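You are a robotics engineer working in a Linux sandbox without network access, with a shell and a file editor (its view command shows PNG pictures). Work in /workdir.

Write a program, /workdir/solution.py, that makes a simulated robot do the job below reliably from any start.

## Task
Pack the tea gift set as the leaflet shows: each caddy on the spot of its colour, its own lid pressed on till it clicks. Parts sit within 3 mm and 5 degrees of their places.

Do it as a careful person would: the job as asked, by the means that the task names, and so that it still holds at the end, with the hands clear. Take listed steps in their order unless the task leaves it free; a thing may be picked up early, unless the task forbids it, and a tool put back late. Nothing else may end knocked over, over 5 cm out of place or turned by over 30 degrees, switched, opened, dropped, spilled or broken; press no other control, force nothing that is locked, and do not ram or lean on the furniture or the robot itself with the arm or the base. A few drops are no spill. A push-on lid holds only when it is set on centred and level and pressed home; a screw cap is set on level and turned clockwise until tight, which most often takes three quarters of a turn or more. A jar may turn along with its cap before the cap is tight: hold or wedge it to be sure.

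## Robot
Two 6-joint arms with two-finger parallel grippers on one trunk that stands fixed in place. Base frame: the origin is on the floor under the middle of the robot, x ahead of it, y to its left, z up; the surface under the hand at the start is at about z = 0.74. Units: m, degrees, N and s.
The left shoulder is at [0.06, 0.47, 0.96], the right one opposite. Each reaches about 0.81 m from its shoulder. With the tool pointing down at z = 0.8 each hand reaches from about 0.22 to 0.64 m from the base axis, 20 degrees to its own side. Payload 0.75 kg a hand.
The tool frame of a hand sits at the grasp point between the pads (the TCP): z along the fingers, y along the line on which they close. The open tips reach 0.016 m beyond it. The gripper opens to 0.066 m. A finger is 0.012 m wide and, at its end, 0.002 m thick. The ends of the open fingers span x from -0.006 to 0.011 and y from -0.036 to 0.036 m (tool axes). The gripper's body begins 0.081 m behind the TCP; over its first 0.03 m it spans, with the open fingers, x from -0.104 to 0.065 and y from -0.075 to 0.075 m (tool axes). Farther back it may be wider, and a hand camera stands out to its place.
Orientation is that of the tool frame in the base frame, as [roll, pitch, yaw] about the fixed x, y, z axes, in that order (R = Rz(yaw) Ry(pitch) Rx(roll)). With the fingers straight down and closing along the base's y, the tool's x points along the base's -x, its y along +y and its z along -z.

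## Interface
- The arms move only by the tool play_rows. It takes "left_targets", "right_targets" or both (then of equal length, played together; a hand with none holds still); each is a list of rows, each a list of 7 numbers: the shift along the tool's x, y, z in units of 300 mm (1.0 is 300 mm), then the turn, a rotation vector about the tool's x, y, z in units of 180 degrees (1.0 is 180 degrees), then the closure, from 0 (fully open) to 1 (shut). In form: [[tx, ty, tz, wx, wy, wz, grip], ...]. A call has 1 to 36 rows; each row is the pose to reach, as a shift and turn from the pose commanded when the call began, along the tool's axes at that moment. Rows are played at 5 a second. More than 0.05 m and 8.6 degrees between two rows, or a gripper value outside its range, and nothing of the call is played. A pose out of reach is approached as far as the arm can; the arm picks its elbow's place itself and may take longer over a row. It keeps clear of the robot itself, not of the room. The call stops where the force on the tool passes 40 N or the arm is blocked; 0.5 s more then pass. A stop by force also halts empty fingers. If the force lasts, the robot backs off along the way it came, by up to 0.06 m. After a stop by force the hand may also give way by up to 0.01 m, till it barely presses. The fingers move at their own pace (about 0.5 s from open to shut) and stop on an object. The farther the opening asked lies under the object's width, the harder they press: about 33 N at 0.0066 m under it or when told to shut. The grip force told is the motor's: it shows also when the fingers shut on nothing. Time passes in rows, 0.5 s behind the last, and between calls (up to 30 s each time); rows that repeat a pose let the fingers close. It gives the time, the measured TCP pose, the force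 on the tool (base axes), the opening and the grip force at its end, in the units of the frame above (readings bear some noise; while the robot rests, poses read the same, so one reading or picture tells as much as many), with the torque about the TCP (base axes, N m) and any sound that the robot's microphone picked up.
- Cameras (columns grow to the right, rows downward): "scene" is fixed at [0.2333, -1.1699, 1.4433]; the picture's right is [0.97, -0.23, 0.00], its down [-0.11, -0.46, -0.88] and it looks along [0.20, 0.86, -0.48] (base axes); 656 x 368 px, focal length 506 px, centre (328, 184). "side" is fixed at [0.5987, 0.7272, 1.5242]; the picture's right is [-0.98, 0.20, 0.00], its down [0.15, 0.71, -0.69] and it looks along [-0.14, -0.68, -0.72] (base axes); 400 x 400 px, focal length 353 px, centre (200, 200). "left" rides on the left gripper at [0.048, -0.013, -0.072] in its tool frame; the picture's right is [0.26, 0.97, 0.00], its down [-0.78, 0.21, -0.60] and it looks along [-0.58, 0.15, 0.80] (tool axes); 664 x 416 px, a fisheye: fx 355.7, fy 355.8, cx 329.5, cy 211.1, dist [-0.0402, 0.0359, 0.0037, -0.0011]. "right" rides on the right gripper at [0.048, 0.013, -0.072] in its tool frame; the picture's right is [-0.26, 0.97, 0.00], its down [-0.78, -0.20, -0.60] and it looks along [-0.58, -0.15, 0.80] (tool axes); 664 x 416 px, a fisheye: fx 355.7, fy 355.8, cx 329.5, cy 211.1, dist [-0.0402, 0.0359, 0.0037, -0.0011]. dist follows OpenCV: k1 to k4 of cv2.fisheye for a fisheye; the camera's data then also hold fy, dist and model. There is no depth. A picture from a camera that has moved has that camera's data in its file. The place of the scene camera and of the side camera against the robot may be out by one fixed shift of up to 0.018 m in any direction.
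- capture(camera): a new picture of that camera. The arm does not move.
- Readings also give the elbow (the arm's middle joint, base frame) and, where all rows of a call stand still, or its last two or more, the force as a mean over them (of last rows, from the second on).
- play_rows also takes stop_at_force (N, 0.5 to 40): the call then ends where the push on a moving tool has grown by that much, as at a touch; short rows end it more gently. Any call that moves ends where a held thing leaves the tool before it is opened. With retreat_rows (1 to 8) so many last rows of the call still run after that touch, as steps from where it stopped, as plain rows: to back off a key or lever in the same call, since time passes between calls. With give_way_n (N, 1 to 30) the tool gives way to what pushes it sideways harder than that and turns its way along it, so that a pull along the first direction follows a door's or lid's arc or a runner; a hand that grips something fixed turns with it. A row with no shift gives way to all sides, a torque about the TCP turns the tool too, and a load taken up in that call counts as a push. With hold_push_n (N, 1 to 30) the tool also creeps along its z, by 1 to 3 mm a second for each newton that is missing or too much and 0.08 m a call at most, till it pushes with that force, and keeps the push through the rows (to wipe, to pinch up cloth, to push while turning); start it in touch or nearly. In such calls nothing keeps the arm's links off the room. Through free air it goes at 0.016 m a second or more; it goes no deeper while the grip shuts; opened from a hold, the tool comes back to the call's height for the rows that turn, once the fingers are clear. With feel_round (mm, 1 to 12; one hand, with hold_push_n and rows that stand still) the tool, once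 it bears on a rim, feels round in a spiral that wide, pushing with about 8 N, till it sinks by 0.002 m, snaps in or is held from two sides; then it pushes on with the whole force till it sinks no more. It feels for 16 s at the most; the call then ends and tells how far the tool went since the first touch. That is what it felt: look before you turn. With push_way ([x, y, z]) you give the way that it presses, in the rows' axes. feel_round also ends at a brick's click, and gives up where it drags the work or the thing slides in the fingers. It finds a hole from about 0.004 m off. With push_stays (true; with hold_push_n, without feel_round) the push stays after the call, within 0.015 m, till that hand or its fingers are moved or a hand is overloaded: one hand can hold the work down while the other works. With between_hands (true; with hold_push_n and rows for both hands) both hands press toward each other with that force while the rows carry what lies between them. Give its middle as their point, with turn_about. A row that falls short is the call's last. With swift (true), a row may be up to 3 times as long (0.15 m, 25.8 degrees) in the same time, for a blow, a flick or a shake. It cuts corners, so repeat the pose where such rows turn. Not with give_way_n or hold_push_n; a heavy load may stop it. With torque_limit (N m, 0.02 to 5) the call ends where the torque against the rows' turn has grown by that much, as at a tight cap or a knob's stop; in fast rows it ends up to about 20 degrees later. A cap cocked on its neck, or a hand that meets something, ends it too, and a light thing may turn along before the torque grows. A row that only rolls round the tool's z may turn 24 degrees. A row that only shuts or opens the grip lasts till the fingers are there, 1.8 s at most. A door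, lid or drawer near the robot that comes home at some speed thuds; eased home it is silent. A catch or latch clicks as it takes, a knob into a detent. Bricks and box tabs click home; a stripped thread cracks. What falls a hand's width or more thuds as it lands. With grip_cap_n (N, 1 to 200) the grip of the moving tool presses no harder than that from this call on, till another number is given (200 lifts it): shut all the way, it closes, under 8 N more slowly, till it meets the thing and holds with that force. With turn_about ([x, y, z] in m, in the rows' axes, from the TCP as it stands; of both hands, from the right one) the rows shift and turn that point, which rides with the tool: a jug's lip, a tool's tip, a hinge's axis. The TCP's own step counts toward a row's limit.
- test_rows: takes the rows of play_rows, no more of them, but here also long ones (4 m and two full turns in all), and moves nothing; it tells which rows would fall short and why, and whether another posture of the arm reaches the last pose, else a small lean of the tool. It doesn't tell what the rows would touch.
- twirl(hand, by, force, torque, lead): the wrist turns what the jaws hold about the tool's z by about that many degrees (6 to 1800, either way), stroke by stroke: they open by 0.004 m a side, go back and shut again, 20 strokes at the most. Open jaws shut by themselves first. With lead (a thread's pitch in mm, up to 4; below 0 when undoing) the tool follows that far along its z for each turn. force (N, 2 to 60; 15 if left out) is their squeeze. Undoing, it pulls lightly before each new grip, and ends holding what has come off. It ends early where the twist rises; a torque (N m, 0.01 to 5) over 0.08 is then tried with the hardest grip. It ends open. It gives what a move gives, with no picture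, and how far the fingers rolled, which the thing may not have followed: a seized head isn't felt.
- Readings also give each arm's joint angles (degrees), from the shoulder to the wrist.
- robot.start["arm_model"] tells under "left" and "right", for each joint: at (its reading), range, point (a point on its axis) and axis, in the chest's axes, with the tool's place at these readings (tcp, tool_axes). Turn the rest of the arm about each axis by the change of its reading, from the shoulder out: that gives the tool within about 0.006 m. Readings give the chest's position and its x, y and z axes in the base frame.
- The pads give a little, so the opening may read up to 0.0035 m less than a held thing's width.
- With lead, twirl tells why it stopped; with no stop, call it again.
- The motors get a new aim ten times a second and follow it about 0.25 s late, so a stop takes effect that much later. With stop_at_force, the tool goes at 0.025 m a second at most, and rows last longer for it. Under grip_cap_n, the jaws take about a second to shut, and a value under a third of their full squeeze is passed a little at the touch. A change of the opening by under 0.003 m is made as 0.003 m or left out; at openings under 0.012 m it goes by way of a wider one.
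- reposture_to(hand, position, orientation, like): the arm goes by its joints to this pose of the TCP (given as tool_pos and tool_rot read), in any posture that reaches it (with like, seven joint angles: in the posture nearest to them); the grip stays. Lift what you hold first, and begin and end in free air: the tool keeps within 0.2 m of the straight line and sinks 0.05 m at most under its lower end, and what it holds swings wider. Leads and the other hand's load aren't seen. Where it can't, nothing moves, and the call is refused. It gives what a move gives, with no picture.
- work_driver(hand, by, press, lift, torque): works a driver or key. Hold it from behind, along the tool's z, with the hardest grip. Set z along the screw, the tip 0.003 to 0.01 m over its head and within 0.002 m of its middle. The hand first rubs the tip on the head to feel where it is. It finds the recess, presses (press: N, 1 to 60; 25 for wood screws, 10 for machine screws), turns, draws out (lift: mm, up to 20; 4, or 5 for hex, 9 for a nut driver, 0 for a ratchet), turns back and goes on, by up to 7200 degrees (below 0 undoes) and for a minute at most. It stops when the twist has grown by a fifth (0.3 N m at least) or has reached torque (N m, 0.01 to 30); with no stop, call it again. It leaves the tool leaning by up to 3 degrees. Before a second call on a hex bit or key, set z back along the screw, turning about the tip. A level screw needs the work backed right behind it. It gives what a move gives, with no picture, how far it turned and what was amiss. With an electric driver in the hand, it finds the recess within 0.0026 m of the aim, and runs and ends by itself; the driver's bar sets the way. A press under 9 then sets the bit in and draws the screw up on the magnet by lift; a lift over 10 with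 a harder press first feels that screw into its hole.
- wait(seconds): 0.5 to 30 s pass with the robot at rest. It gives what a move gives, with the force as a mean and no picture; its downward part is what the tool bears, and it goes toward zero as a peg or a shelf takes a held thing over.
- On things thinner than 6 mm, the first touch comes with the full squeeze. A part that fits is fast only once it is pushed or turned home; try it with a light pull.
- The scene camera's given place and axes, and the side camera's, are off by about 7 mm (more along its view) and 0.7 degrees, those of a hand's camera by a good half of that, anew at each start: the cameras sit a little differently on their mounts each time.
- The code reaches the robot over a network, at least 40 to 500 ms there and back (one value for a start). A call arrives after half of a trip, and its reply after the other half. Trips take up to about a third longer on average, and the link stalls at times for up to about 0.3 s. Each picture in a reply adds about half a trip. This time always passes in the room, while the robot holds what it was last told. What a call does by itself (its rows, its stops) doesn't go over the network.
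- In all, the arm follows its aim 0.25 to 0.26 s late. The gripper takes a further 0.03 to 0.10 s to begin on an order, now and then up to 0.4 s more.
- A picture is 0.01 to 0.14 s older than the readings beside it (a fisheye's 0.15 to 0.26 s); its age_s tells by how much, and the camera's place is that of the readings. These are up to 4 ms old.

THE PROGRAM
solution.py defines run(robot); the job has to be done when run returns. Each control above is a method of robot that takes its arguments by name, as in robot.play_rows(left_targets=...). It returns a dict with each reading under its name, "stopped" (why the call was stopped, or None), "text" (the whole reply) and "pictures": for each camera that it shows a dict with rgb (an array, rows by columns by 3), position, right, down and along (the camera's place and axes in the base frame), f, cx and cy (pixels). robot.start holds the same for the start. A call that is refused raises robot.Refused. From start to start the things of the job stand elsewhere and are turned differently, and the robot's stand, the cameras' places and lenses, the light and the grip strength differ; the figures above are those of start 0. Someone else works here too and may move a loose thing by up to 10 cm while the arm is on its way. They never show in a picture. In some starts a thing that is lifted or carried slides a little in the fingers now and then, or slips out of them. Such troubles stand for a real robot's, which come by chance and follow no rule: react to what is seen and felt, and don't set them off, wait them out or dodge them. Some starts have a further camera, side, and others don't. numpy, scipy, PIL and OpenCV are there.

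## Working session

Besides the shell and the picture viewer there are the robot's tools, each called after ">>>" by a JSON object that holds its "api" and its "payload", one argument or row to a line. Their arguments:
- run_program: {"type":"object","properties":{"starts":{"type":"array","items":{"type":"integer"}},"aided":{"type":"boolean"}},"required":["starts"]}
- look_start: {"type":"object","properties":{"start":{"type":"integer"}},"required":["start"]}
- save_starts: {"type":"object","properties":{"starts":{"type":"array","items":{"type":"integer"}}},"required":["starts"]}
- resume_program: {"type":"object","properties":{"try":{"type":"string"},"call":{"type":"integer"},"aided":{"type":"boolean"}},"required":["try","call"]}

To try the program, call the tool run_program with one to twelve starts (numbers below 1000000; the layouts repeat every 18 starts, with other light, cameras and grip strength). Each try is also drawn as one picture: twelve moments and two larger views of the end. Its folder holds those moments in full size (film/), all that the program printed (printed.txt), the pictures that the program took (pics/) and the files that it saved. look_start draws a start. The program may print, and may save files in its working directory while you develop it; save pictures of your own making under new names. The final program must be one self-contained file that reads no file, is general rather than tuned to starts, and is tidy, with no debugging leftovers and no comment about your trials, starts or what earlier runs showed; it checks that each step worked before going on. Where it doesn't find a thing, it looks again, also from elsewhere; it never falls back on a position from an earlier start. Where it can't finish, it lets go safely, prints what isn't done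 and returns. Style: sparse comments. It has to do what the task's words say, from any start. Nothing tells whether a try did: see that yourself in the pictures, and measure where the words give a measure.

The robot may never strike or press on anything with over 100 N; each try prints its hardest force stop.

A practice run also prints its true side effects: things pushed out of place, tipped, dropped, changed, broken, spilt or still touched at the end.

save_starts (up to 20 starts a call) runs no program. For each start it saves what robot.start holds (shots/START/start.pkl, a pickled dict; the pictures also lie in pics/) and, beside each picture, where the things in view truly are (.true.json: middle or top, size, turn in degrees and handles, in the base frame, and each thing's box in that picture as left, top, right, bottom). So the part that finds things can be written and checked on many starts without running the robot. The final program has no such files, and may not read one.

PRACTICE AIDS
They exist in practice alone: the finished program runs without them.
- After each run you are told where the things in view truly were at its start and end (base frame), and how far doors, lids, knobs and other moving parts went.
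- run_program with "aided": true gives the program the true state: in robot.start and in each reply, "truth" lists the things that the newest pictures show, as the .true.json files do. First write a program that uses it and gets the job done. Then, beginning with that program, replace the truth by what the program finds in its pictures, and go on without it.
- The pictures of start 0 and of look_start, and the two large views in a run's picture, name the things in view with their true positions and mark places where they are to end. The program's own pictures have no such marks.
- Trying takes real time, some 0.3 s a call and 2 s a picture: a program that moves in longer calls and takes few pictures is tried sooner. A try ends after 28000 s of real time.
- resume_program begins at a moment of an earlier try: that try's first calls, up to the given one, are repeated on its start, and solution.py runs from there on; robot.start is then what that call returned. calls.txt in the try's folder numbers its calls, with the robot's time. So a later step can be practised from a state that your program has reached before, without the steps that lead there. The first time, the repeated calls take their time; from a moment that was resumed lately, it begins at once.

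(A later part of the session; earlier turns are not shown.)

```bash
cd /workdir && cat src/e_arm.py src/f_world.py
```

```text
# ---------------------------------------------------------------- arms

LINKS = np.array([(0, 0, 0), (0.06, 0, 0.3), (0, 0, 0.3), (0, 0, 0), (0, 0, 0), (0, 0, 0.1997)])
AXES = (2, 1, 1, 2, 1, 2)
LIMITS = np.array([(-120, 120), (-60, 66), (20, 160), (-150, 150), (10, 120), (-166, 166)]) * DEG
SPAN = 0.598
STIFFNESS = np.array([45.0, 265.0, 300.0, 15.0, 100.0, 15.0])
OPEN = 0.066
PAD = np.array([4.3, 0, 12]) * MM


def chain(q):
    """Joint axes, points on them and the tool's pose, seen from the shoulder."""
    R, p, axes, points = np.eye(3), np.zeros(3), [], []
    for value, axis, link in zip(q, AXES, LINKS):
        axes.append(R[:, axis])
        points.append(p)
        R = R @ rot(value * np.eye(3)[axis])
        p = p + R @ link
    return np.array(axes), np.array(points), pose(p, R)


def jacobian(q, offset=(0, 0, 0)):
    axes, points, T = chain(q)
    return np.vstack([np.cross(axes, T[:3, 3] + offset - points).T, axes.T])


def solve(T):
    """Elbow-up joint angles for a tool pose seen from the shoulder, and the wrist's distance."""
    wrist = T[:3, 3] - LINKS[5, 2] * T[:3, 2]
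    upper, fore, crank = norm(LINKS[1]), LINKS[2, 2], math.atan2(LINKS[1, 0], LINKS[1, 2])
    span, yaw = norm(wrist), math.atan2(wrist[1], wrist[0])
    bend = math.acos(max(-1.0, min(1.0, (span ** 2 - upper ** 2 - fore ** 2) / (2 * upper * fore))))
    pitch = math.atan2(norm(wrist[:2]), wrist[2]) - math.atan2(fore * math.sin(bend), upper + fore * math.cos(bend))
    M = (rot([0, 0, yaw]) @ rot([0, pitch + bend, 0])).T @ T[:3, :3]
    return np.array([yaw, pitch - crank, bend + crank, math.atan2(M[1, 2], M[0, 2]),
                     math.acos(max(-1.0, min(1.0, M[2, 2]))), math.atan2(M[2, 1], -M[2, 0])]), span


def tool(azimuth, lean, roll=0.0):
    """Fingers pointing down, then leaned toward the azimuth; the camera is on the lower side."""
    return rot_z(azimuth) @ rot_y(-lean) @ np.diag([-1.0, 1.0, -1.0]) @ rot_z(roll)


def closure(opening):
    return float(np.clip((OPEN - opening) / OPEN, 0, 1))


def eased(count):
    u = np.arange(1, count + 1) / count
    return u - 0.6 * np.sin(2 * np.pi * u) / (2 * np.pi)


class Arm:
    """One arm: its calibration, its hand, and motion that makes up for joint friction and sag."""

    def __init__(self, robot, side):
        self.robot, self.side = robot, side
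        self.sign = sign = 1 if side == "left" else -1
        self.shoulder = np.array([0.06, 0.47 * sign, 0.96])
        right, along = unit([0.256 * sign, 0.9667, 0.0004]), unit([-0.5766, 0.1528 * sign, 0.8026])
        down = unit(np.cross(along, right))
        self.mount = pose([0.0482, -0.0128 * sign, -0.0716], np.column_stack([np.cross(down, along), down, along]))
        self.camera = self.mount.copy()
        self.offsets, self.base, self.flange = np.zeros(6), pose(self.shoulder), pose()
        self.lag = np.array([[0.15, 2.2, 0.95, 0.2, 0.35, 0.2], [-0.15, 0.3, 0.1, -0.2, -0.2, -0.2]]) * DEG
        self.held, self.grip, self.gain, self.sounds = None, 0.0, np.ones(3), ""
        self.low, self.span = False, OPEN
        self.read(robot.start)
        self.command, self.synced = chain(self.q - self.trail(self.q))[2], False

    def read(self, reply):
        R = Rotation.from_euler("xyz", reply[self.side + "_tool_rot"], degrees=True).as_matrix()
        self.width, self.force = reply[self.side + "_width"], np.array(reply[self.side + "_ft_force"])
        self.reply = reply
        self.place(pose(reply[self.side + "_tool_pos"], R))

    def place(self, reading):
        self.q = solve(shifted(reading, -self.shoulder))[0]
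        self.hand = Frame(self.true(self.q))
        if self.held:
            self.held.parent = self.hand

    def holds(self):
        """Whether the fingers still stand on what they gripped."""
        return self.width > self.span - min(0.6 * self.span, 6 * MM) and self.reply[self.side + "_finger_force"] > 3

    def true(self, q):
        return self.base @ chain(q + self.offsets)[2] @ self.flange

    def joints(self, T, margin=0.0):
        """Readings at which the hand truly is at T, or None where it can't be."""
        q, span = solve(inv(self.base) @ T @ inv(self.flange))
        q = q - self.offsets
        if span > SPAN - margin or np.any(q < LIMITS[:, 0]) or np.any(q > LIMITS[:, 1]):
            return None
        return q

    def sensitivity(self, q):
        """How the true hand pose changes with the joint offsets, the base and the flange."""
        T, H = self.true(q), np.zeros((6, 18))
        H[:, :6] = np.kron(np.eye(2), self.base[:3, :3]) @ jacobian(q + self.offsets)
        H[:, 6:12] = np.eye(6)
        H[:3, 9:12] = np.cross(np.eye(3), T[:3, 3] - self.base[:3, 3]).T
        H[:, 12:] = np.kron(np.eye(2), T[:3, :3])
        return H

    def correct(self, step):
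        self.offsets = self.offsets + step[:6]
        self.base, self.flange = nudged(self.base, step[6:12]), nudged(self.flange, step[12:])

    def sync(self):
        """Makes the commanded pose known again."""
        T = chain(self.q - self.trail(self.q))[2]
        reply = self.robot.reposture_to(
            hand=self.side, position=(T[:3, 3] + self.shoulder).tolist(),
            orientation=Rotation.from_matrix(T[:3, :3]).as_euler("xyz", degrees=True).tolist())
        self.command, self.synced = T, True
        self.read(reply)

    def play(self, aims):
        """Commands a sequence of joint angles; tells whether all of it was played."""
        poses, last = [], solve(self.command)[0]
        for aim in aims:
            step = gap(chain(aim)[2], chain(last)[2])
            count = math.ceil(max(norm(step[:3]) / 0.04, norm(step[3:]) / (7 * DEG), 0.5))
            poses += [chain(last + (aim - last) * (k + 1) / count)[2] for k in range(count)]
            last = aim
        for first in range(0, len(poses), 36):
            batch = poses[first:first + 36]
            steps = [inv(self.command) @ T for T in batch]
            rows = [[*map(float, S[:3, 3] / 0.3), *map(float, rotvec(S[:3, :3]) / np.pi), self.grip] for S in steps]
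            self.read(self.robot.play_rows(**{self.side + "_targets": rows}))
            self.command = batch[-1]
            self.sounds += self.reply["text"]
            if self.reply["stopped"]:
                self.command, self.synced = chain(self.q - self.trail(self.q))[2], False
                return False
        return True

    def yielding(self, q, force, point):
        """How far the joints give when the tool presses with a force at a point of its frame."""
        return jacobian(q, chain(q)[2][:3, :3] @ point)[:3].T @ force / STIFFNESS

    def trail(self, q, way=np.zeros(6)):
        """How far the joints stay off their command after moving the given way."""
        lag = self.lag.mean(0) + way * (self.lag[1] - self.lag[0]) / 2
        lag[1] *= max(0.5, norm(chain(q)[1][3, :2]) / 0.52)
        if self.held:
            lag += self.yielding(q, -self.held.kind.weight * UP, self.held.T[:3, 3])
        return lag

    def follow(self, path, free=True, hold=2):
        """Leads the joints along a path, each commanded ahead by its friction; in free air that is relearnt."""
        at, way, aims = self.q.copy(), np.zeros(6), []
        for q in path:
            moves = np.abs(q - at) > 0.05 * DEG
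            way, at = np.where(moves, np.sign(q - at), way), np.where(moves, q, at)
            aims.append(q - self.trail(q, way))
        done = self.play(aims + aims[-1:] * hold)
        if done and free:
            miss = np.clip(self.q - path[-1], -0.5 * DEG, 0.5 * DEG) * np.abs(way)
            self.lag += miss * (0.35 + 0.15 * np.outer([-1, 1], way))
        return done

    def line(self, T, step):
        """Joint angles along the straight way to T, or None where it leaves the reach."""
        start = self.true(self.q)
        way = gap(T, start)
        count = math.ceil(max(norm(way[:3]) / step, norm(way[3:]) / (5 * DEG), 0.5))
        path = [self.joints(nudged(start, way * u), -0.004) for u in eased(count)]
        return None if any(q is None for q in path) else path

    def move(self, T, step=0.02, **options):
        path = self.line(T, step)
        return path is not None and self.follow(path, **options)

    def miss(self, T):
        """How far the fingertips, or the foot of what they hold, are from where they would be at T: across and up."""
        points = PAD[None]
        if self.held:
            low, high = self.held.shape.low, self.held.shape.high
            points = apply(self.held.T, np.outer([0] if self.held.kind.round else [-1, 1], [high[0], 0, low[2]]))
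        off = apply(self.hand.T, points) - apply(T, points)
        return np.linalg.norm(off[:, :2], axis=1).max(), off[:, 2].mean()

    def settle(self, T, within=1 * MM):
        """Goes straight to T and corrects what is left over."""
        for _ in range(4):
            across, up = self.miss(T)
            if across < within and abs(up) < 1.5 * within:
                break
            if not self.move(T, 0.012):
                return False
        return True

    def press(self, T, force, point):
        """Goes straight to T and bears down there with a force, at a point of the tool's frame."""
        path = self.line(T, 0.005)
        if path is None:
            return False
        give, rows = self.yielding(path[-1], -force * UP, point), math.ceil(force / 3)
        return self.follow(path + [path[-1] + give * (k + 1) / rows for k in range(rows)], free=False, hold=3)

    def rest(self):
        """Takes the load off the tool where it stands."""
        return self.follow([self.q], free=False)

    def jaws(self, opening):
        self.grip = closure(opening)
        return self.play([solve(self.command)[0]] * 3)

# ---------------------------------------------------------------- what is known about the room

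ARM_PRIOR = np.diag(np.square([*np.multiply([0.7, 0.5, 0.5, 2.5, 2.5, 2.5], DEG), 9 * MM, 4 * MM, 3 * MM,
                               *[0.25 * DEG] * 3, *[1.0 * MM] * 3, *[0.5 * DEG] * 3]))
ARM_DRIFT = np.diag(np.square([*np.multiply([0.02, 0.02, 0.03, 0.06, 0.06, 0.06], DEG), *[0.12 * MM] * 3, *[0] * 9]))


class Thing(Frame):
    def __init__(self, kind, T, parent=None):
        super().__init__(T, parent, kind.shape)
        self.kind, self.packed, self.lost = kind, False, False
        self.expected = self.matched = 0

    @property
    def centre(self):
        return apply(self.world, self.shape.middle)

    @property
    def share(self):
        """How much of its outline the last picture bore out."""
        return self.matched / (self.expected + 5)

    def correct(self, step):
        self.T = nudged(self.T, step)


def camera_pose(picture):
    u, _, v = np.linalg.svd(np.column_stack([picture["right"], picture["down"], picture["along"]]))
    return pose(picture["position"], u @ v)


class World:
    """The things and the arms' calibrations, under one covariance that every picture narrows."""

    def __init__(self, robot):
        self.robot, self.things, self.slots, self.cov = robot, [], {}, np.zeros((0, 0))
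        self.tray = self.mat = None
        self.surroundings = [Thing(PLATFORM, pose())]
        self.arms = [Arm(robot, "left"), Arm(robot, "right")]
        for arm in self.arms:
            self.reset(arm, ARM_PRIOR)

    def reset(self, owner, cov):
        if owner not in self.slots:
            self.slots[owner] = slice(len(self.cov), len(self.cov) + len(cov))
            self.cov = np.pad(self.cov, (0, len(cov)))
        slot = self.slots[owner]
        self.cov[slot], self.cov[:, slot] = 0, 0
        self.cov[slot, slot] = cov

    def loosen(self, owner, cov):
        self.cov[self.slots[owner], self.slots[owner]] += cov

    def add(self, kind, T, cov):
        thing = Thing(kind, T)
        self.things.append(thing)
        self.reset(thing, cov)
        return thing

    def all(self, family):
        return [thing for thing in self.things if thing.kind.family == family]

    def standing(self, *but):
        """Everything that is known to be somewhere and isn't in a hand."""
        held = [arm.held for arm in self.arms]
        return [thing for thing in self.surroundings + self.things if not (thing.lost or thing in held or thing in but)]

    def scene(self, view):
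        return [thing for thing in self.surroundings + self.things if not thing.lost and view.shows(thing)]

    def view(self, arm, picture=None):
        """A picture from the hand, with the hand where its calibration puts it."""
        picture = picture or self.robot.capture(camera=arm.side)["pictures"][arm.side]
        arm.place(camera_pose(picture) @ inv(arm.mount))
        fingers = [Frame(pose([0, sign * arm.width / 2, 0]), arm.hand, FINGERS[sign]) for sign in (-1, 1)]
        view = View(picture, Frame(arm.camera, arm.hand), fingers, arm.gain)
        view.arm, view.q = arm, arm.q
        self.balance(view)
        return view

    def balance(self, view):
        """Scales the picture's colours till the large surfaces show their usual ones."""
        pixels = view.grid(14).reshape(-1, 2)
        seen = view.sample(pixels)
        if self.mat:
            material = view.cast(view.rays(pixels), self.scene(view))[1]
            plain = np.isin(material, [MATERIAL[name] for name in ("mat", "cream", "table")])
            plain &= misfit(tones(seen), material) < 25
        else:
            material, tone = np.full(len(seen), MATERIAL["mat"]), tones(seen)
            plain = (np.abs(tone[:, 1:]).max(1) < 0.2) & (seen.mean(1) > 55) & (view.rays(pixels)[:, 2] < -0.6)
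        if plain.sum() > 25:
            view.balance(view.gain * np.median(USUAL[material[plain]] / np.maximum(seen[plain], 1), 0))
            view.arm.gain = view.gain

    def fit_camera(self, view):
        """Places the camera on the hand by the outline of the fingers."""
        fit([view], [], {finger: 40 for finger in view.fingers}, [view.frame], spread(3, 3, 3, 0.35, 0.35, 0.35))
        view.arm.camera = view.frame.T

    def absorb(self, H, before, after, change):
        """Spreads what was learnt about the quantities H over everything that is tied to them."""
        gain = self.cov @ H.T @ np.linalg.inv(before)
        cov = self.cov - gain @ (before - after) @ gain.T
        self.cov = (cov + cov.T) / 2
        for owner, slot in self.slots.items():
            owner.correct(gain[slot] @ change)

    def anchor(self, view, thing, seen):
        """Takes in that the view shows the thing roughly at a given place."""
        hand, H = view.frame.parent, np.zeros((3, len(self.cov)))
        carry = np.hstack([np.eye(3), np.cross(np.eye(3), seen - hand.T[:3, 3]).T])
        H[:, self.slots[view.arm]] = -carry @ view.arm.sensitivity(view.q)
        H[:, self.slots[thing]] = np.eye(3, 6)
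        self.absorb(H, H @ self.cov @ H.T + np.eye(3) * (10 * MM) ** 2, 0, seen - thing.T[:3, 3])
        hand.T = view.arm.true(view.q)

    def level(self, thing, z):
        """Takes in that the thing stands flat at a height."""
        H = np.zeros((3, len(self.cov)))
        H[:, self.slots[thing]] = np.eye(6)[2:5]
        change = np.array([z - thing.T[2, 3], *rotvec(swing(thing.T[:3, 2], UP))[:2]])
        self.absorb(H, H @ self.cov @ H.T + spread(0, 0, 0.2, 0.2, 0.2, 0)[2:5, 2:5], 0, change)

    def learn(self, view):
        """Fits the hand and everything known to the view; things that don't match it are left out."""
        arm, hand = view.arm, view.frame.parent
        hand.T = arm.true(view.q)
        scene = self.scene(view)
        self.loosen(arm, ARM_DRIFT)
        for thing in self.things:
            thing.expected = thing.matched = 0
        things = [thing for thing in scene if thing in self.slots]
        while things:
            free = [hand, *things]
            start = [frame.T for frame in free]
            H = np.zeros((6 * len(free), len(self.cov)))
            H[:6, self.slots[arm]] = arm.sensitivity(view.q)
            for k, thing in enumerate(things, 1):
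                H[6 * k:6 * k + 6, self.slots[thing]] = np.eye(6)
            before = H @ self.cov @ H.T
            before[:6, :6] += spread(0.15, 0.15, 0.15, 0.03, 0.03, 0.03) + 0.002 * np.diag(np.diag(before)[:6])
            reaches = {thing: self.doubt(view, thing, before, k) for k, thing in enumerate(things, 1)}
            view.edges, after = fit([view], scene, reaches, free, before)
            for edge in view.edges:
                edge.body.expected, edge.body.matched = edge.expected, edge.matched()
            change = np.concatenate([gap(frame.T, T) for frame, T in zip(free, start)])
            for frame, T in zip(free, start):
                frame.T = T
            good = [thing for thing in things if thing.matched >= 0.3 * thing.expected or not thing.matched]
            if len(good) == len(things):
                self.absorb(H, before, after, change)
                break
            things = good
        hand.T = arm.true(view.q)
        return view

    @staticmethod
    def doubt(view, thing, cov, k):
        """How many pixels off the thing's edges may be."""
        centre, G = thing.centre, np.zeros((6, len(cov)))
        G[:, 6 * k:6 * k + 6] = np.eye(6)
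        if thing.parent is None:
            G[:, :6] = -np.eye(6)
            G[:3, 3:6] = -np.cross(np.eye(3), centre - view.frame.parent.T[:3, 3]).T
        variance, size = np.diag(G @ cov @ G.T), min(thing.shape.radius, 0.15)
        error = math.sqrt(variance[:3].sum() + variance[3:].sum() * size ** 2 / 2)
        return float(np.clip(2 * error * view.focal[0] / max(norm(centre - view.eye) - size / 2, 0.09), 4, 40))

    def look(self, arm):
        return self.learn(self.view(arm))
```

```bash
cd /workdir && cat src/g_search.py src/h_plan.py
```

```text
# ---------------------------------------------------------------- finding things

ROOM = np.array([(0.27, -0.66), (0.82, 0.60)])


def lattice(low, high, step):
    return np.stack(np.meshgrid(*(np.arange(a, b, step) for a, b in zip(low, high))), -1).reshape(-1, 2)


def overhang(mat, places):
    """How far places lie outside the mat, and the outward direction."""
    local = (places - mat.T[:2, 3]) @ mat.T[:2, :2]
    outside = (local - np.clip(local, MAT.shape.low[:2], MAT.shape.high[:2])) @ mat.T[:2, :2].T
    return np.linalg.norm(outside, axis=-1), unit(outside)


def level_poses(places, yaws, z=MAT_Z):
    poses = np.repeat([pose(R=rot_z(yaw)) for yaw in yaws], len(places), 0)
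    poses[:, :2, 3], poses[:, 2, 3] = np.tile(places, (len(yaws), 1)), z
    return poses


def standing_poses(kind, mat, places):
    """Round things on their foot: on the mat, on the table, or leaning over the mat's edge."""
    out, direction = overhang(mat, places)
    foot = kind.shape.cones[0, 4]
    tilt = np.where((out > 0) & (out < foot), np.arcsin((MAT_Z - TABLE_Z) / (foot + out)), 0)
    poses = level_poses(places, [0], np.where(out < foot, MAT_Z - out * np.tan(tilt), TABLE_Z))
    poses[:, :3, :3] = Rotation.from_rotvec(np.cross(UP, np.pad(direction, ((0, 0), (0, 1)))) * tilt[:, None]).as_matrix()
    return poses


def lying_poses(kind, mat, places):
    lying = pose(R=rot_y(87 if kind is CUP else 90))
    ground = np.where(overhang(mat, places)[0] > 0, TABLE_Z, MAT_Z)
    yaws = range(0, 360, 20)
    return level_poses(places, yaws, np.tile(ground, len(yaws)) + 23.7 * MM) @ lying @ pose(-kind.shape.middle)


def tilt_of(T):
    return angle(T[:3, 2], UP)


def rest_spread(world, kind, T, across):
    """How uncertain a resting pose is; only by the mat's edge or on its side can a thing be out of level."""
    edge = overhang(world.mat, T[:2, 3] + 0.006 * DIRECTIONS[44:56, :2])[0] if kind.round else np.zeros(1)
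    if tilt_of(T) > 45:
        return spread(across, across, 3, 8, 8, 8)
    if edge.max() > 0 and edge.min() < 0.025:
        return spread(across, across, 2.5, 7, 7, 1)
    return spread(across, across, 0.15, 0.1, 0.1, 1 if kind.round else across)


def candidates(world, kind, low, high):
    """Sets of poses in which the kind may rest within a rectangle, the likelier set first."""
    if kind is TRAY or kind is COVER:
        yield level_poses(lattice(low, high, 0.014), range(0, 360 if kind is TRAY else 180, 8))
    elif not kind.round:
        places = lattice(low, high, 0.005)
        yield level_poses(places[overhang(world.mat, places)[0] == 0], range(0, 180, 10))
    else:
        yield standing_poses(kind, world.mat, lattice(low, high, 0.005))
        if kind.family != "lid":
            yield lying_poses(kind, world.mat, lattice(low, high, 0.009))


def sharpen(views, kind, T):
    """The best-fitting level pose in the close neighbourhood of T."""
    for step in (3 * MM, 1.2 * MM):
        near = level_poses(lattice((-2 * step,) * 2, (2.1 * step,) * 2, step) * [2, 1], np.arange(-3, 4) * step * 500, 0)
        T = T @ near[agreement(views, kind.shape, T @ near).argmax()]
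    return T


def taken(points, others):
    """Which points lie within other things."""
    inside = np.zeros(len(points), bool)
    for other in others:
        if other.kind not in (TABLE, MAT, TRAY):
            inside |= other.shape.distance(apply(inv(other.world), points)) < 6 * MM
    return inside


def settle_in(world, kind, views, T):
    """Fits the kind to the views from near T; gives the share of its edges that they show, and the pose."""
    thing = Thing(kind, T if kind.round else sharpen(views, kind, T))
    showing = [view for view in views if view.shows(thing) and norm(view.eye - thing.centre) < 0.5]
    reach = min(22, 3 + 1.8 / min([norm(view.eye - thing.centre) for view in showing], default=1))
    scene = [thing, *(other for other in world.standing() if other.kind is not TRAY or kind is not TRAY)]
    edges, _ = fit(showing, scene, {thing: reach}, [thing], rest_spread(world, kind, thing.T, 4))
    if kind.round and tilt_of(thing.T) < 45 and overhang(world.mat, thing.T[:2, 3])[0] > 0:
        thing.T = standing_poses(kind, world.mat, thing.T[None, :2, 3])[0]
        edges, _ = fit(showing, scene, {thing: 5}, [thing], spread(2, 2, 1, 3, 3, 1))
    return sum(edge.matched(1.8) for edge in edges) / (sum(edge.expected for edge in edges) + 15), thing.T


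def sightings(world, kind, views, count=1, low=ROOM[0], high=ROOM[1]):
    """Up to count poses at which both colours and edges show a thing of the kind, the best first."""
    found = []
    for poses in candidates(world, kind, low, high):
        if len(poses) > 5000:
            poses = poses[~taken(poses[:, :3, :3] @ kind.shape.middle + poses[:, :3, 3], world.standing())]
            poses = poses[np.argsort(-agreement(views, kind.shape, poses, 6))[:4000]]
        middles = poses[:, :3, :3] @ kind.shape.middle + poses[:, :3, 3]
        scores = np.where(taken(middles, world.standing()), -1, agreement(views, kind.shape, poses))
        for _ in range(2 * count + 2):
            if not np.any(scores > 0.005) or sum(share > 0.8 for _, share, _ in found) >= count:
                break
            best = scores.argmax()
            scores[np.linalg.norm(middles - middles[best], axis=1) < 0.03] = -1
            share, T = settle_in(world, kind, views, poses[best])
            found.append((share + agreement(views, kind.shape, T[None])[0], share, T))
        if sum(share > 0.72 for _, share, _ in found) >= count:
            break
    best = []
    for _, share, T in sorted(found, key=lambda f: -f[0]):
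        apart = all(norm(apply(T, kind.shape.middle) - apply(other, kind.shape.middle)) > 0.03 for other in best)
        if apart and share > (0.3 if kind in HOLDERS else 0.45):
            best.append(T)
    return best[:count]


# ---------------------------------------------------------------- grips and ways

TIP = np.array([(-1.2, 0, 16.75), (8.8, 0, 16.75)]) * MM
PALM_SKIN = palm_shape().skin(0.018)
FINGER_SKINS = {sign: shape.skin(0.006) for sign, shape in FINGERS.items()}


class Grip:
    """The hand's pose in a thing's frame, the thing's width there, and how much the grip is disliked."""

    def __init__(self, R, point, width, cost, by_tips=True):
        self.T, self.width, self.cost = pose(np.multiply(point, MM) - R @ PAD, R), width * MM, cost
        if by_tips:
            self.T[2, 3] += point[2] * MM - apply(self.T, TIP)[:, 2].min()


def grips_for(kind, lying=False):
    def dislike(lean):
        return (lean / 50) ** 2 + 0.3 * (lean < 0)

    leans = (0, 10, 20, 28, 35, 41, 47, 53, -15, -30, -45)
    if kind is COVER:
        return [Grip(rot_x(across) @ tool(0, along), (0, 0, 98.5), 12, dislike(along) + (across / 35) ** 2, False)
                for along in (0, 15, 28, 40, 50, -20, -35) for across in (0, 15, -15, 28, -28, 38, -38)]
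    if not kind.round:
        offsets = (33, -33, -50, -84, -100, -110, 100) if kind is LONG else (26, -26, -38, -48)
        return [Grip(tool(0, lean), (x, 0, z), 3, dislike(lean) + abs(x) / 100 + (z - 19) / 4)
                for lean in leans for x in offsets for z in (19, 23)[:1 + (lean > 40)]]
    width = 2000 * kind.shape.high[0] - (kind is CUP)
    grips = [Grip(tool(0, lean), (0, 0, 3 if kind.family == "lid" else 34), width, dislike(lean)) for lean in leans]
    if lying:
        grips += [Grip(tool(0, lean), (0, 0, 25), width, 1, False) for lean in (70, 90, 110, 130, -70, -90, -110, -130)]
    return grips


def hand_skin(opening):
    """Points on the hand, and the room that each should keep."""
    points = np.vstack([PALM_SKIN, *(skin + [0, sign * opening / 2, 0] for sign, skin in FINGER_SKINS.items())])
    return points, 1 * MM + 0.045 * (TIP[0, 2] - points[:, 2])


class Obstacles:
    def __init__(self, bodies):
        self.bodies = [(inv(body.world), body.shape) for body in bodies]

    def slack(self, T, points, margins):
        """The least room beyond their margins that points carried at T keep, up to 2 cm."""
        points, least = apply(T, points), 0.02
        low, high = points.min(0), points.max(0)
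        for back, shape in self.bodies:
            centre, extent = apply(back, (low + high) / 2), np.abs(back[:3, :3]) @ (high - low) / 2 + 0.03
            if np.all(centre + extent > shape.low) and np.all(centre - extent < shape.high):
                local = apply(back, points)
                near = np.all((local > shape.low - 0.03) & (local < shape.high + 0.03), 1)
                if near.any():
                    least = min(least, (shape.distance(local[near]) - margins[near]).min())
        return least


def awkwardness(q):
    """Grows near the wrist's singularity, the ends of the joints' ranges and the end of the reach."""
    over = np.maximum([(26 - q[4] / DEG) / 14, (abs(q[5]) / DEG - 125) / 40, (abs(q[3]) / DEG - 100) / 40,
                       (42 - q[2] / DEG) / 14, (q[2] / DEG - 135) / 20], 0)
    return np.square(over).sum() + 0.25 * (q[3] / (90 * DEG)) ** 2 + 0.05 * abs(q[5])


def backed(T, distance):
    return T @ pose([0, 0, -distance])


def reachable(arm, T):
    """T, drawn toward the shoulder as far as the reach asks."""
    wrist = backed(T, LINKS[5, 2])[:3, 3] - arm.base[:3, 3]
    return shifted(T, -unit(wrist * [1, 1, 0]) * 1.1 * max(0.0, norm(wrist) - SPAN + 0.005))


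def opening_for(width):
    return min(OPEN, width + 0.016)


def stance(arm, kind, T, hold, width, rise, obstacles, yaws=None):
    """The cost and pose of the best way to have the hand at hold on the kind at T, with room to come and go."""
    options = []
    for yaw in yaws or range(0, 360, 15 if kind.round else 180):
        hand = T @ pose(R=rot_z(yaw)) @ hold
        if hand[2, 2] < -0.3 and norm(backed(hand, LINKS[5, 2])[:3, 3] - arm.base[:3, 3]) < SPAN:
            joints = [arm.joints(hand, 0.003), arm.joints(shifted(hand, rise * UP), 0.001),
                      arm.joints(reachable(arm, backed(hand, 0.06)))]
            if all(q is not None for q in joints):
                options.append((sum(map(awkwardness, joints)) / 3, hand))
    best, skin = (np.inf, None), hand_skin(opening_for(width))
    for cost, hand in sorted(options, key=lambda option: option[0]):
        if cost >= best[0]:
            break
        room = obstacles.slack(hand, *skin)
        for later in (backed(hand, 0.02), backed(hand, 0.045), shifted(hand, 0.025 * UP)):
            room = room if room < 0 else min(room, obstacles.slack(later, *skin))
        ground = 1.5 * MM if kind.family == "lid" else 4 * MM
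        cost += np.square(max(0.0, 1 - room / ground))
        if room >= 0 and cost < best[0]:
            best = cost, hand
    return best


def smooth(u):
    u = np.clip(u, 0, 1)
    return u * u * (3 - 2 * u)


def paced(path, step):
    """The joint path cut into rows that start and end gently."""
    path = np.array(path)
    places = np.array([chain(q)[2][:3, 3] for q in path])
    effort = np.maximum(np.linalg.norm(np.diff(places, axis=0), axis=1) / step,
                        (np.abs(np.diff(path, axis=0)) / [1, 1, 1, 1.3, 1.3, 1.5]).max(1) / (150 * step * DEG))
    total = np.concatenate([[0], np.cumsum(effort + 1e-6)])
    marks = eased(math.ceil(total[-1]) + 1) * total[-1]
    return list(np.column_stack([np.interp(marks, total, column) for column in path.T]))


def arcs(arm, end):
    """Joint paths to end, the flattest first; a held thing only turns about the vertical where it can."""
    first, last = arm.true(arm.q), arm.true(end)
    change = last[:3, :3] @ first[:3, :3].T
    tipping = swing(change.T @ UP, UP)
    twist = heading((change @ tipping.T)[:, 0])
    u = np.linspace(0, 1, 41)[1:]
    for lift in (0, 4, 9, 15, 23, 33, 45):
        progress = smooth((u - 0.15) / 0.7) if lift else u
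        path = arm.q + np.outer(progress, end - arm.q)
        path[:, 1] -= lift * DEG * smooth(u / 0.3) * smooth((1 - u) / 0.3)
        if not arm.held:
            yield list(path)
            continue
        for turn in (twist, twist - math.copysign(360, twist)):
            level = []
            for q, share in zip(path, progress):
                R = rot_z(share * turn) @ rot(share * rotvec(tipping)) @ first[:3, :3]
                level.append(arm.joints(backed(pose(backed(arm.true(q), LINKS[5, 2])[:3, 3], R), -LINKS[5, 2]), -0.004))
            if all(q is not None for q in level) and np.abs(np.diff(level, axis=0)).max() < 35 * DEG:
                yield level


def way_to(arm, T, obstacles):
    """Joint rows that take the hand and its load to T through free air, or None."""
    end = arm.joints(T)
    if end is None:
        return None
    points, margins = hand_skin(arm.width)
    if arm.held:
        load = apply(arm.held.T, arm.held.shape.skin(0.015))
        points, margins = np.vstack([points, load]), np.concatenate([margins, np.full(len(load), 2 * MM)])
    ends = [(H[:3, 3], obstacles.slack(H, points, margins) - 3 * MM, apply(H, points)[:, 2].min() - 3 * MM)
            for H in (arm.true(arm.q), T)]
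    for path in arcs(arm, end):
        for q in path[::2] + path[1::2]:
            H = arm.true(q)
            need = min(0.014, *(room + 0.15 * norm(H[:2, 3] - at[:2]) for at, room, _ in ends))
            floor = min(MAT_Z + 0.075, *(low + max(0.0, norm(H[:2, 3] - at[:2]) - 0.025) for at, _, low in ends))
            if apply(H, points)[:, 2].min() < floor or obstacles.slack(H, points, margins) < need:
                break
        else:
            return paced([arm.q, *path], 0.025 if arm.held else 0.035)
    return None


def viewpoint(arm, target, distance, turn=0, lean=0, roll=0, floor=0.14):
    """A pose from which the hand's camera sees the target, with the hand at least floor above the mat."""
    for extra in range(0, 60, 5):
        R = tool(heading(target - arm.shoulder) + turn, lean + extra, roll)
        T = pose(target - distance * R @ rot_y(-24) @ UP - R @ arm.mount[:3, 3], R)
        T[2, 3] += max(0.0, MAT_Z + floor - apply(T, hand_skin(OPEN)[0])[:, 2].min())
        if arm.joints(T, 0.004) is not None:
            return T
    return None


class Hop:
    """One pick and place: which arm takes a thing how, and where it goes."""

    def __init__(self, cost, arm, grip, hand, target, final):
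        self.cost, self.arm, self.grip, self.hand, self.target, self.final = cost, arm, grip, hand, target, final


def rise_for(kind, packed):
    """How far a thing goes straight up from, or down to, its place."""
    if kind is COVER:
        return 0.072 if packed else 0.03
    return 0.042 if packed and kind.family != "lid" else 0.03


def free_places(world, thing):
    """Level places on the mat with room around them for a round thing."""
    places = apply(world.mat.T, np.pad(lattice((-0.15, -0.42), (0.151, 0.421), 0.025), ((0, 0), (0, 1))))
    room = np.full(len(places), 0.06)
    for other in world.standing(thing):
        if other.kind not in (TABLE, MAT):
            for height in (0.006, 0.03):
                room = np.minimum(room, other.shape.distance(apply(inv(other.world), places + height * UP)))
    return places[room > 0.036], room[room > 0.036]


def route(world, thing, goal, whim):
    """The first hop of the best way to the goal: straight there, or to a place where a better grip can be had."""
    kind, lying = thing.kind, tilt_of(thing.T) > 45
    obstacles, grips = Obstacles(world.standing(thing)), grips_for(kind, lying)
    keys = [(arm, grip) for arm in world.arms for grip in grips]
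    dislike = {key: key[1].cost + whim() for key in keys}

    def rated(T, among, packed=False):
        rating = {key: stance(key[0], kind, T, key[1].T, key[1].width, rise_for(kind, packed), obstacles) for key in among}
        return dict(sorted(((key, value) for key, value in rating.items() if value[1] is not None),
                           key=lambda item: item[1][0] + dislike[item[0]]))

    there = rated(goal, keys, True)
    here = rated(thing.T, keys if kind.round else there, inside_tray(world, thing))
    best = min((Hop(here[key][0] + there[key][0] + dislike[key], *key, here[key][1], goal, True)
                for key in here if key in there and not lying), key=lambda hop: hop.cost, default=None)
    if not kind.round or not here or not there or (best and best.cost < 2.5):
        return best
    places, room = free_places(world, thing)
    strain = sum(np.maximum(np.linalg.norm(places - key[0].shoulder, axis=1) - 0.58, 0) ** 2
                 for key in (next(iter(here)), next(iter(there))))
    righting = [key for key in here if abs(tilt_of(key[1].T) - 180) < 60]
    tried = []
    for place in places[np.argsort(20 * strain - 10 * room + 0.3 * np.linalg.norm(places - thing.centre, axis=1))]:
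        if len(tried) == 14 or (best and len(tried) >= 5):
            break
        if any(norm(place - other) < 0.04 for other in tried):
            continue
        tried.append(place)
        if righting:
            targets, firsts, seconds = [pose(place)], righting[:6], list(there)[:3]
        else:
            targets = lying_poses(kind, world.mat, place[None, :2])[::3]
            firsts, seconds = list(here)[:3], [key for key in keys if 115 < tilt_of(key[1].T) < 140]
        for target in targets:
            put, taken_up = rated(target, firsts), rated(target, seconds)
            if put and taken_up:
                onward = min(value[0] + dislike[key] + there.get(key, [0])[0] for key, value in taken_up.items())
                for key, (cost, _) in put.items():
                    cost += here[key][0] + 0.5 * dislike[key] + onward + 1.5
                    if best is None or cost < best.cost:
                        best = Hop(cost, *key, here[key][1], target, False)
    return best


def inside_tray(world, thing):
    return bool(np.all(np.abs(apply(inv(world.tray.T), thing.centre)[:2]) < [0.066, 0.132]))
```

```bash
cd /workdir && cat src/i_skills.py src/k_hands.py src/j_job.py
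```

```text
# ---------------------------------------------------------------- looking round

class Trouble(Exception):
    """A step that didn't work out and may be tried again."""


def must(condition, otherwise):
    if not condition:
        raise Trouble(otherwise)


WANTED = {COVER: 1, LONG: 1, SHORT: 3, **dict.fromkeys([*CADDIES.values(), *LIDS.values()], 1), CUP: 4}
FURNITURE = spread(40, 40, 0.01, 0.001, 0.001, 5)
AREAS = {"left": ((0.36, 0.04), (0.66, 0.24), (0.37, 0.26), (0.66, 0.48), (0.38, 0.48)),
         "right": ((0.37, -0.10), (0.62, -0.26), (0.38, -0.36), (0.58, -0.52))}


class Scout(World):
    """Moves the hands through free air and finds the things with their cameras."""

    def __init__(self, robot):
        super().__init__(robot)
        self.unseen = [Thing(UNSEEN, pose())]
        self.parked, self.wanted = set(), dict(WANTED)

    def travel(self, arm, T):
        for other in self.arms:
            if other is not arm:
                self.park(other)
        self.parked.discard(arm)
        self.go(arm, T)

    def go(self, arm, T):
        if not arm.synced:
            arm.sync()
        path = way_to(arm, T, Obstacles(self.standing() + self.unseen))
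        must(path, f"the {arm.side} hand has no free way")
        must(arm.follow(path, hold=3), f"the {arm.side} arm was stopped on its way")

    def park(self, arm):
        if arm not in self.parked:
            self.go(arm, pose(arm.shoulder + [0.25, 0, 0.05], tool(0, 0)))
            self.parked.add(arm)

    def visit(self, arm, place, *how):
        """Brings the camera to bear on a place of the mat, if the arm can."""
        T = viewpoint(arm, np.array([*place[:2], MAT_Z]), *how)
        if T is not None:
            arm.grip = arm.grip if arm.held else 0.0
            self.travel(arm, T)
        return T is not None

    def find_tray(self, arm):
        for place in ((0.55, -0.03), (0.55, -0.2), (0.55, 0.15), (0.42, -0.03)):
            if not self.visit(arm, place, 0.36, 10 * arm.sign):
                continue
            view = self.view(arm)
            view.weigh()
            found = sightings(self, TRAY, [view], 1, (0.35, -0.4), (0.8, 0.35))
            if not found:
                continue
            if self.tray is None:
                self.tray = self.add(TRAY, found[0], FURNITURE)
                self.mat = self.add(MAT, found[0] @ pose([-0.055, 0, 0]), FURNITURE)
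                self.surroundings += [Thing(kind, pose(), self.mat) for kind in (TABLE, LEAFLET)]
            self.anchor(view, self.tray, found[0][:3, 3])
            self.learn(view)
            if self.tray.matched > 0.6 * self.tray.expected:
                return view
        raise Trouble("the tray is not to be seen")

    def calibrate(self, arm):
        """Learns the arm's errors from views of the tray in very different postures."""
        self.fit_camera(self.view(arm, self.robot.start["pictures"][arm.side]))
        views = [self.find_tray(arm)]
        for aside, distance, turn, lean, roll in ((0, 0.27, -35, -5, 0), (0, 0.24, 35, 10, 0),
                                                  (0.03, 0.2, 0, 30, 20), (0.05, 0.17, -10, 0, -20)):
            if self.visit(arm, self.tray.centre + [0, arm.sign * aside, 0], distance, arm.sign * turn, lean, roll):
                views.append(self.look(arm))
        return views

    def sweep(self, arm, turn=0):
        return [self.look(arm) for place in AREAS[arm.side] if self.visit(arm, place, 0.33, turn, -15)]

    def spot_colours(self, views):
        """The colours of the tray's spots, from its left end on."""
        spots = apply(self.tray.T, [[ROW * MM, (1.5 - k) * PITCH * MM, FLOOR * MM] for k in range(4)])
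        off = np.zeros((4, 4))
        for view in views:
            pixels = view.project(spots)
            seen = view.inside(pixels) & (view.cast(view.rays(pixels), [self.tray])[1] == MATERIAL["spot"])
            misfits = misfit(tones(view.sample(pixels))[:, None], [MATERIAL[colour] for colour in COLOURS])
            off += seen[:, None] * np.minimum(misfits, 30)
        return [COLOURS[k] for k in min(itertools.permutations(range(4)), key=lambda order: off[range(4), order].sum())]

    def missing(self):
        counts = {kind: count - sum(thing.kind is kind and not thing.lost for thing in self.things)
                  for kind, count in self.wanted.items()}
        return {kind: count for kind, count in counts.items() if count > 0}

    def discover(self, views, *within):
        """Searches the views for all that is missing."""
        for view in views:
            view.frame.parent.T = view.arm.true(view.q)
            view.weigh()
            view.mask([thing for thing in self.things if not thing.lost and thing.kind is not MAT and view.shows(thing)])
        for kind, count in self.missing().items():
            for T in sightings(self, kind, views, count, *within):
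                lost = [thing for thing in self.things if thing.kind is kind and thing.lost]
                thing = min(lost, key=lambda other: norm(other.T[:3, 3] - T[:3, 3]), default=None)
                if thing is None:
                    thing = self.add(kind, T, rest_spread(self, kind, T, 4))
                    if kind in HOLDERS:
                        thing.holder = self.add(HOLDERS[kind], T, rest_spread(self, kind, T, 4))
                thing.T, thing.lost, thing.packed = T, False, False
                self.reset(thing, rest_spread(self, kind, T, 4))
                for view in views:
                    view.mask([thing])

    def survey(self):
        views = [view for arm in self.arms for view in self.calibrate(arm) + self.sweep(arm)]
        self.discover(views)
        for view in views:
            self.learn(view)
        self.colours = self.spot_colours(views)
        self.search()
        self.unseen = []

    def search(self):
        """Looks for whatever is missing: first round where it last was, then everywhere from other sides."""
        for thing in self.things:
            if thing.lost:
                last = thing.centre
                arm = min(self.arms, key=lambda arm: norm(arm.shoulder - last))
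                views = [self.look(arm) for turn, lean in ((-35, -15), (35, -15), (0, 15))
                         if self.visit(arm, last, 0.26, turn, lean)]
                self.discover(views, np.maximum(last[:2] - 0.15, ROOM[0]), np.minimum(last[:2] + 0.15, ROOM[1]))
        for turn in (35, -35):
            if self.missing():
                self.discover([view for arm in self.arms for view in self.sweep(arm, turn)])


# ---------------------------------------------------------------- picking and placing

# Heights over its place at which each family is lined up and by which it has entered, and the force that seats it.
SEATING = {"long divider": (0.035, 0.022, 4), "short divider": (0.035, 0.022, 4), "caddy": (0.005, None, 0.5),
           "lid": (0.013, None, 15), "cup": (0.005, None, 0.5), "cover": (0.038, 0.022, 3)}


def aligned(kind, target, T):
    """The pose that looks the same as target and is nearest to T."""
    if kind.round:
        return pose(target[:3, 3], swing(T[:3, 2], target[:3, 2]) @ T[:3, :3])
    return target if target[:3, 0] @ T[:3, 0] > 0 else target @ pose(R=rot_z(180))


def misplacement(thing, target):
    """How far a thing is from a place: across, in height at its highest end, and in degrees."""
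    T = thing.world
    home = aligned(thing.kind, target.world, T)
    off = apply(T, thing.shape.middle) - apply(home, thing.shape.middle)
    size = thing.shape.high[:2]
    return norm(off[:2]), off[2] + np.abs(T[2, :2]) @ size * (not thing.kind.round), norm(gap(T, home)[3:]) / DEG


def pinched(kind, T):
    """A pose in the hand's frame after the closing fingers have centred the thing."""
    if kind in HOLDERS:
        grip, turn = PAD, swing(T[:3, 1], [0, np.sign(T[1, 1]), 0])
        return pose(grip + turn @ (T[:3, 3] - grip) * [1, 0, 1], turn @ T[:3, :3])
    origin, axis = (T[:3, 3], T[:3, 2]) if kind.round else (apply(T, [0, 0, 0.1003]), T[:3, 0])
    grip, turn = origin + axis * (axis @ (PAD - origin)), swing(axis, axis * [1, 0, 1])
    return pose(grip * [1, 0, 1] + turn @ (T[:3, 3] - grip), turn @ T[:3, :3])


def slide_spread(thing, amount=1.0):
    """How a held thing may have slid and swung about the pads."""
    carry = np.eye(6)
    carry[:3, 3:] = np.cross(np.eye(3), thing.T[:3, 3] - PAD).T
    stiff = 0.4 if thing.kind in HOLDERS else 1.5
    return amount ** 2 * carry @ spread(2, 0.3, 2, stiff, 4, stiff) @ carry.T


class Handler(Scout):
    """Picks things up and sets them down, watching them all the while."""

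    def watch(self, arm, thing):
        """Looks at a loose thing; whatever has gone from its place is marked as lost."""
        self.loosen(thing, rest_spread(self, thing.kind, thing.T, 1.5 if thing.kind.round else 0.4) / 2)
        view = self.look(arm)
        if thing.share < 0.6:
            self.loosen(thing, rest_spread(self, thing.kind, thing.T, 8))
            self.learn(view)
        for other in self.things:
            near = other.kind in self.wanted and not other.packed and norm(other.centre - view.eye) < 0.25
            other.lost |= near and other.expected > 60 and other.share < 0.15
        thing.lost = thing.share < 0.4
        must(not any(other.lost for other in self.things if other.expected or other is thing), "something has moved")

    def inspect(self, arm, thing):
        """Looks at a flat thing from the side, where its length shows."""
        toward = heading(thing.centre - arm.shoulder)
        turn = min((-40, 0, 40), key=lambda turn: abs(rot_z(toward + turn)[:, 0] @ thing.T[:3, 0]))
        if self.visit(arm, thing.centre, 0.22 if thing.kind is LONG else 0.17, turn, 5, 0, 0.09):
            self.watch(arm, thing)

    def pick(self, thing, hop):
        arm, width, hold = hop.arm, hop.grip.width, inv(thing.T) @ hop.hand
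        if thing.kind in HOLDERS:
            self.inspect(arm, thing)
        top = apply(thing.T, thing.shape.skin(0.05))[:, 2].max()
        depth = (top - apply(hop.hand, TIP)[:, 2].min() + 5 * MM) / -hop.hand[2, 2]
        far = backed(hop.hand, min(depth + 0.03, 0.075))
        far[2, 3] += max(0.0, MAT_Z + 0.07 - apply(far, TIP)[:, 2].min())
        arm.grip = closure(OPEN if thing.kind.round else opening_for(width) + 0.015)
        self.travel(arm, reachable(arm, far))
        self.watch(arm, thing)
        self.confirm(arm, thing, hold, width)
        arm.grip, arm.low = closure(opening_for(width)), True
        must(arm.move(reachable(arm, backed(thing.T @ hold, min(depth, 0.05)))), "the approach was stopped")
        self.watch(arm, thing)
        self.confirm(arm, thing, hold, width)
        must(arm.settle(thing.T @ hold, 1.2 * MM), "the approach was stopped")
        must(norm(arm.miss(thing.T @ hold)) < 4 * MM, "the fingers met something")
        arm.jaws(width - 0.008)
        must(abs(arm.width - width) < min(7 * MM, 0.8 * width), f"the fingers missed the {thing.kind.name}")
        rise = rise_for(thing.kind, inside_tray(self, thing))
        thing.T, thing.parent, thing.packed = pinched(thing.kind, inv(arm.hand.T) @ thing.T), arm.hand, False
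        arm.held, arm.span = thing, arm.width
        self.reset(thing, slide_spread(thing, 0.4))
        must(arm.move(reachable(arm, shifted(arm.hand.T, rise * UP)), 0.012), "the lift was stopped")
        arm.low = False
        self.check_hold(arm)

    def confirm(self, arm, thing, hold, width):
        """Makes sure that a planned grip still has room."""
        hand = thing.T @ hold
        room = Obstacles(self.standing(thing)).slack(hand, *hand_skin(opening_for(width)))
        must(arm.joints(hand) is not None and room > -1 * MM, f"the {thing.kind.name} needs another grip")

    def check_hold(self, arm):
        """Sees how the thing now sits in the fingers; a slide is believed only if it fits the picture much better."""
        thing = arm.held
        must(arm.holds(), f"the {thing.kind.name} has slipped out")
        self.loosen(thing, slide_spread(thing, 0.3 if thing.kind.round else 0.12))
        view = self.look(arm)
        starts = [thing.T]
        if thing.share < 0.5:
            view.weigh()
            slides = np.array([pose(PAD + [x, 0, z], rot_y(turn)) @ pose(-PAD) @ thing.T
                               for x, z in lattice((-0.02, -0.02), (0.021, 0.021), 0.004) for turn in range(-40, 41, 4)])
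            starts.append(slides[agreement([view], thing.shape, arm.hand.T @ slides).argmax()])
        for T in starts:
            slid = Thing(thing.kind, T, arm.hand)
            scene = [slid, *(other for other in self.scene(view) if other is not thing)]
            edges = fit([view], scene, {slid: 25}, [slid], slide_spread(slid, 2))[0][0]
            if edges.matched() > max(1.2 * thing.matched + 5, 0.55 * edges.expected):
                thing.T = slid.T
                self.reset(thing, slide_spread(thing, 0.5))
                self.learn(view)
        must(thing.share > 0.25, f"the {thing.kind.name} isn't seen in the hand")

    def over(self, arm, target, height):
        """The hand's pose that has its load at a height over the target."""
        thing = arm.held
        return shifted(aligned(thing.kind, target.world, thing.world), height * UP) @ inv(thing.T)

    def carry(self, arm, target, rise):
        """Brings the held thing over the target, in a stance from which it can be set down."""
        thing = arm.held
        for _ in range(3):
            obstacles = Obstacles(self.standing())
            hand = stance(arm, thing.kind, target.world, inv(thing.T), arm.width, rise, obstacles)[1]
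            must(hand is not None, f"the {thing.kind.name} can't be set down in this grip")
            self.travel(arm, shifted(hand, rise * UP))
            self.check_hold(arm)
            hand = self.over(arm, target, 0)
            if arm.joints(hand) is not None and obstacles.slack(hand, *hand_skin(opening_for(arm.width))) > -1 * MM:
                return
        raise Trouble(f"the {thing.kind.name} keeps sliding")

    def line_up(self, arm, target, height, within):
        for _ in range(3):
            must(arm.settle(self.over(arm, target, height), within), "the descent was stopped")
            self.check_hold(arm)
            if arm.miss(self.over(arm, target, height))[0] < 1.2 * within:
                break

    def place(self, arm, target, final):
        thing = arm.held
        above, entered, force = SEATING[thing.kind.family] if final else (0.005, None, 0.5)
        self.carry(arm, target, rise_for(thing.kind, final))
        arm.low, arm.sounds = True, ""
        self.line_up(arm, target, above, 1 * MM if final else 2.5 * MM)
        if entered:
            must(arm.move(self.over(arm, target, entered), 0.004, free=False), "the descent was stopped")
            self.check_hold(arm)
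            must(misplacement(thing, target)[1] < entered + 6 * MM, f"the {thing.kind.name} doesn't go in")
        must(arm.press(self.over(arm, target, 0), force, thing.T[:3, 3]), "the descent was stopped")
        if force > 2:
            arm.rest()
        self.release(arm, target)

    def release(self, arm, target):
        thing, T = arm.held, arm.held.world
        arm.jaws(opening_for(arm.width + 2 * MM))
        thing.parent, arm.held = None, None
        thing.T = aligned(thing.kind, target.world, T)
        thing.T[:2, 3] = T[:2, 3]
        self.reset(thing, spread(1.5, 1.5, 2, 2, 2, 1) if tilt_of(T) < 45 else spread(5, 5, 2, 8, 8, 8))
        self.withdraw(arm)
        self.look(arm)

    def withdraw(self, arm):
        must(arm.move(reachable(arm, backed(arm.hand.T, 0.05)), 0.012), "the hand can't draw back")
        arm.low = False

    def recover(self, arm):
        """After a trouble: gives up a lost load, and gets the hand and what it holds into free air."""
        if arm.held and not arm.holds():
            thing, arm.held = arm.held, None
            thing.T, thing.parent, thing.lost = thing.world, None, True
        if arm.low and arm.held:
            arm.move(reachable(arm, shifted(arm.hand.T, 0.035 * UP)), 0.012, free=False)
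        elif arm.low:
            arm.jaws(min(OPEN, arm.width + 0.016))
            self.withdraw(arm)
        arm.low = False


# ---------------------------------------------------------------- the job

class Packer(Handler):
    def __init__(self, robot):
        super().__init__(robot)
        self.random = np.random.default_rng(1)

    def in_tray(self, x, y, yaw=0):
        return Frame(pose([x * MM, y * PITCH * MM, FLOOR * MM], rot_z(yaw)), self.tray)

    def of_kind(self, kind):
        return [thing for thing in self.things if thing.kind is kind]

    def steps(self):
        """The leaflet's steps in order: kinds and their places."""
        yield LONG, self.in_tray(0, 0, 90)
        for y in (-1, 0, 1):
            yield SHORT, self.in_tray(0, y)
        for k, colour in enumerate(self.colours):
            yield CADDIES[colour], self.in_tray(ROW, 1.5 - k)
        for colour in self.colours:
            yield LIDS[colour], Frame(pose([0, 0, 0.0475]), self.of_kind(CADDIES[colour])[0])
        for y in (-1.5, -0.5, 0.5, 1.5):
            yield CUP, self.in_tray(-ROW, y)
        yield COVER, self.in_tray(0, 0, 90)

    def sits(self, thing, goal):
        across, up, turn = misplacement(thing, goal)
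        if thing.share < 0.3 or abs(up) > 2.5 * MM or turn > 4:
            return False
        self.level(thing, goal.world[2, 3])
        return misplacement(thing, goal)[0] < 2.1 * MM

    def close(self, caddy, lid):
        """From now on the caddy and its lid are one thing."""
        self.things.remove(lid)
        self.wanted.update({lid.kind: 0, caddy.kind: 0, CLOSED[lid.kind.colour]: 1})
        caddy.kind = CLOSED[lid.kind.colour]
        caddy.shape = caddy.kind.shape

    def pack(self, kind, goal):
        for attempt in range(6):
            try:
                for arm in self.arms:
                    self.recover(arm)
                arm = next((arm for arm in self.arms if arm.held), None)
                if arm:
                    thing, final = arm.held, True
                    self.check_hold(arm)
                    self.place(arm, goal, True)
                else:
                    self.search()
                    loose = [thing for thing in self.of_kind(kind) if not thing.packed and not thing.lost]
                    must(loose, f"the {kind.name} is not to be seen")
                    thing = min(loose, key=lambda thing: norm(thing.T[:3, 3] - goal.world[:3, 3]))
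                    hop = route(self, thing, goal.world, lambda: self.random.uniform(0, 0.2 * attempt))
                    must(hop, f"there is no way to pack the {kind.name}")
                    self.pick(thing, hop)
                    arm, final = hop.arm, hop.final
                    self.place(arm, goal if final else Frame(hop.target), final)
                if final and self.sits(thing, goal):
                    thing.packed = True
                    if kind.family == "lid":
                        self.close(goal.parent, thing)
                    return True
            except Trouble:
                pass
        return False


def run(robot):
    packer = Packer(robot)
    packer.survey()
    for kind, goal in packer.steps():
        if not packer.pack(kind, goal):
            print("Not done:", kind.name)
            return
    for arm in packer.arms:
        packer.park(arm)
```

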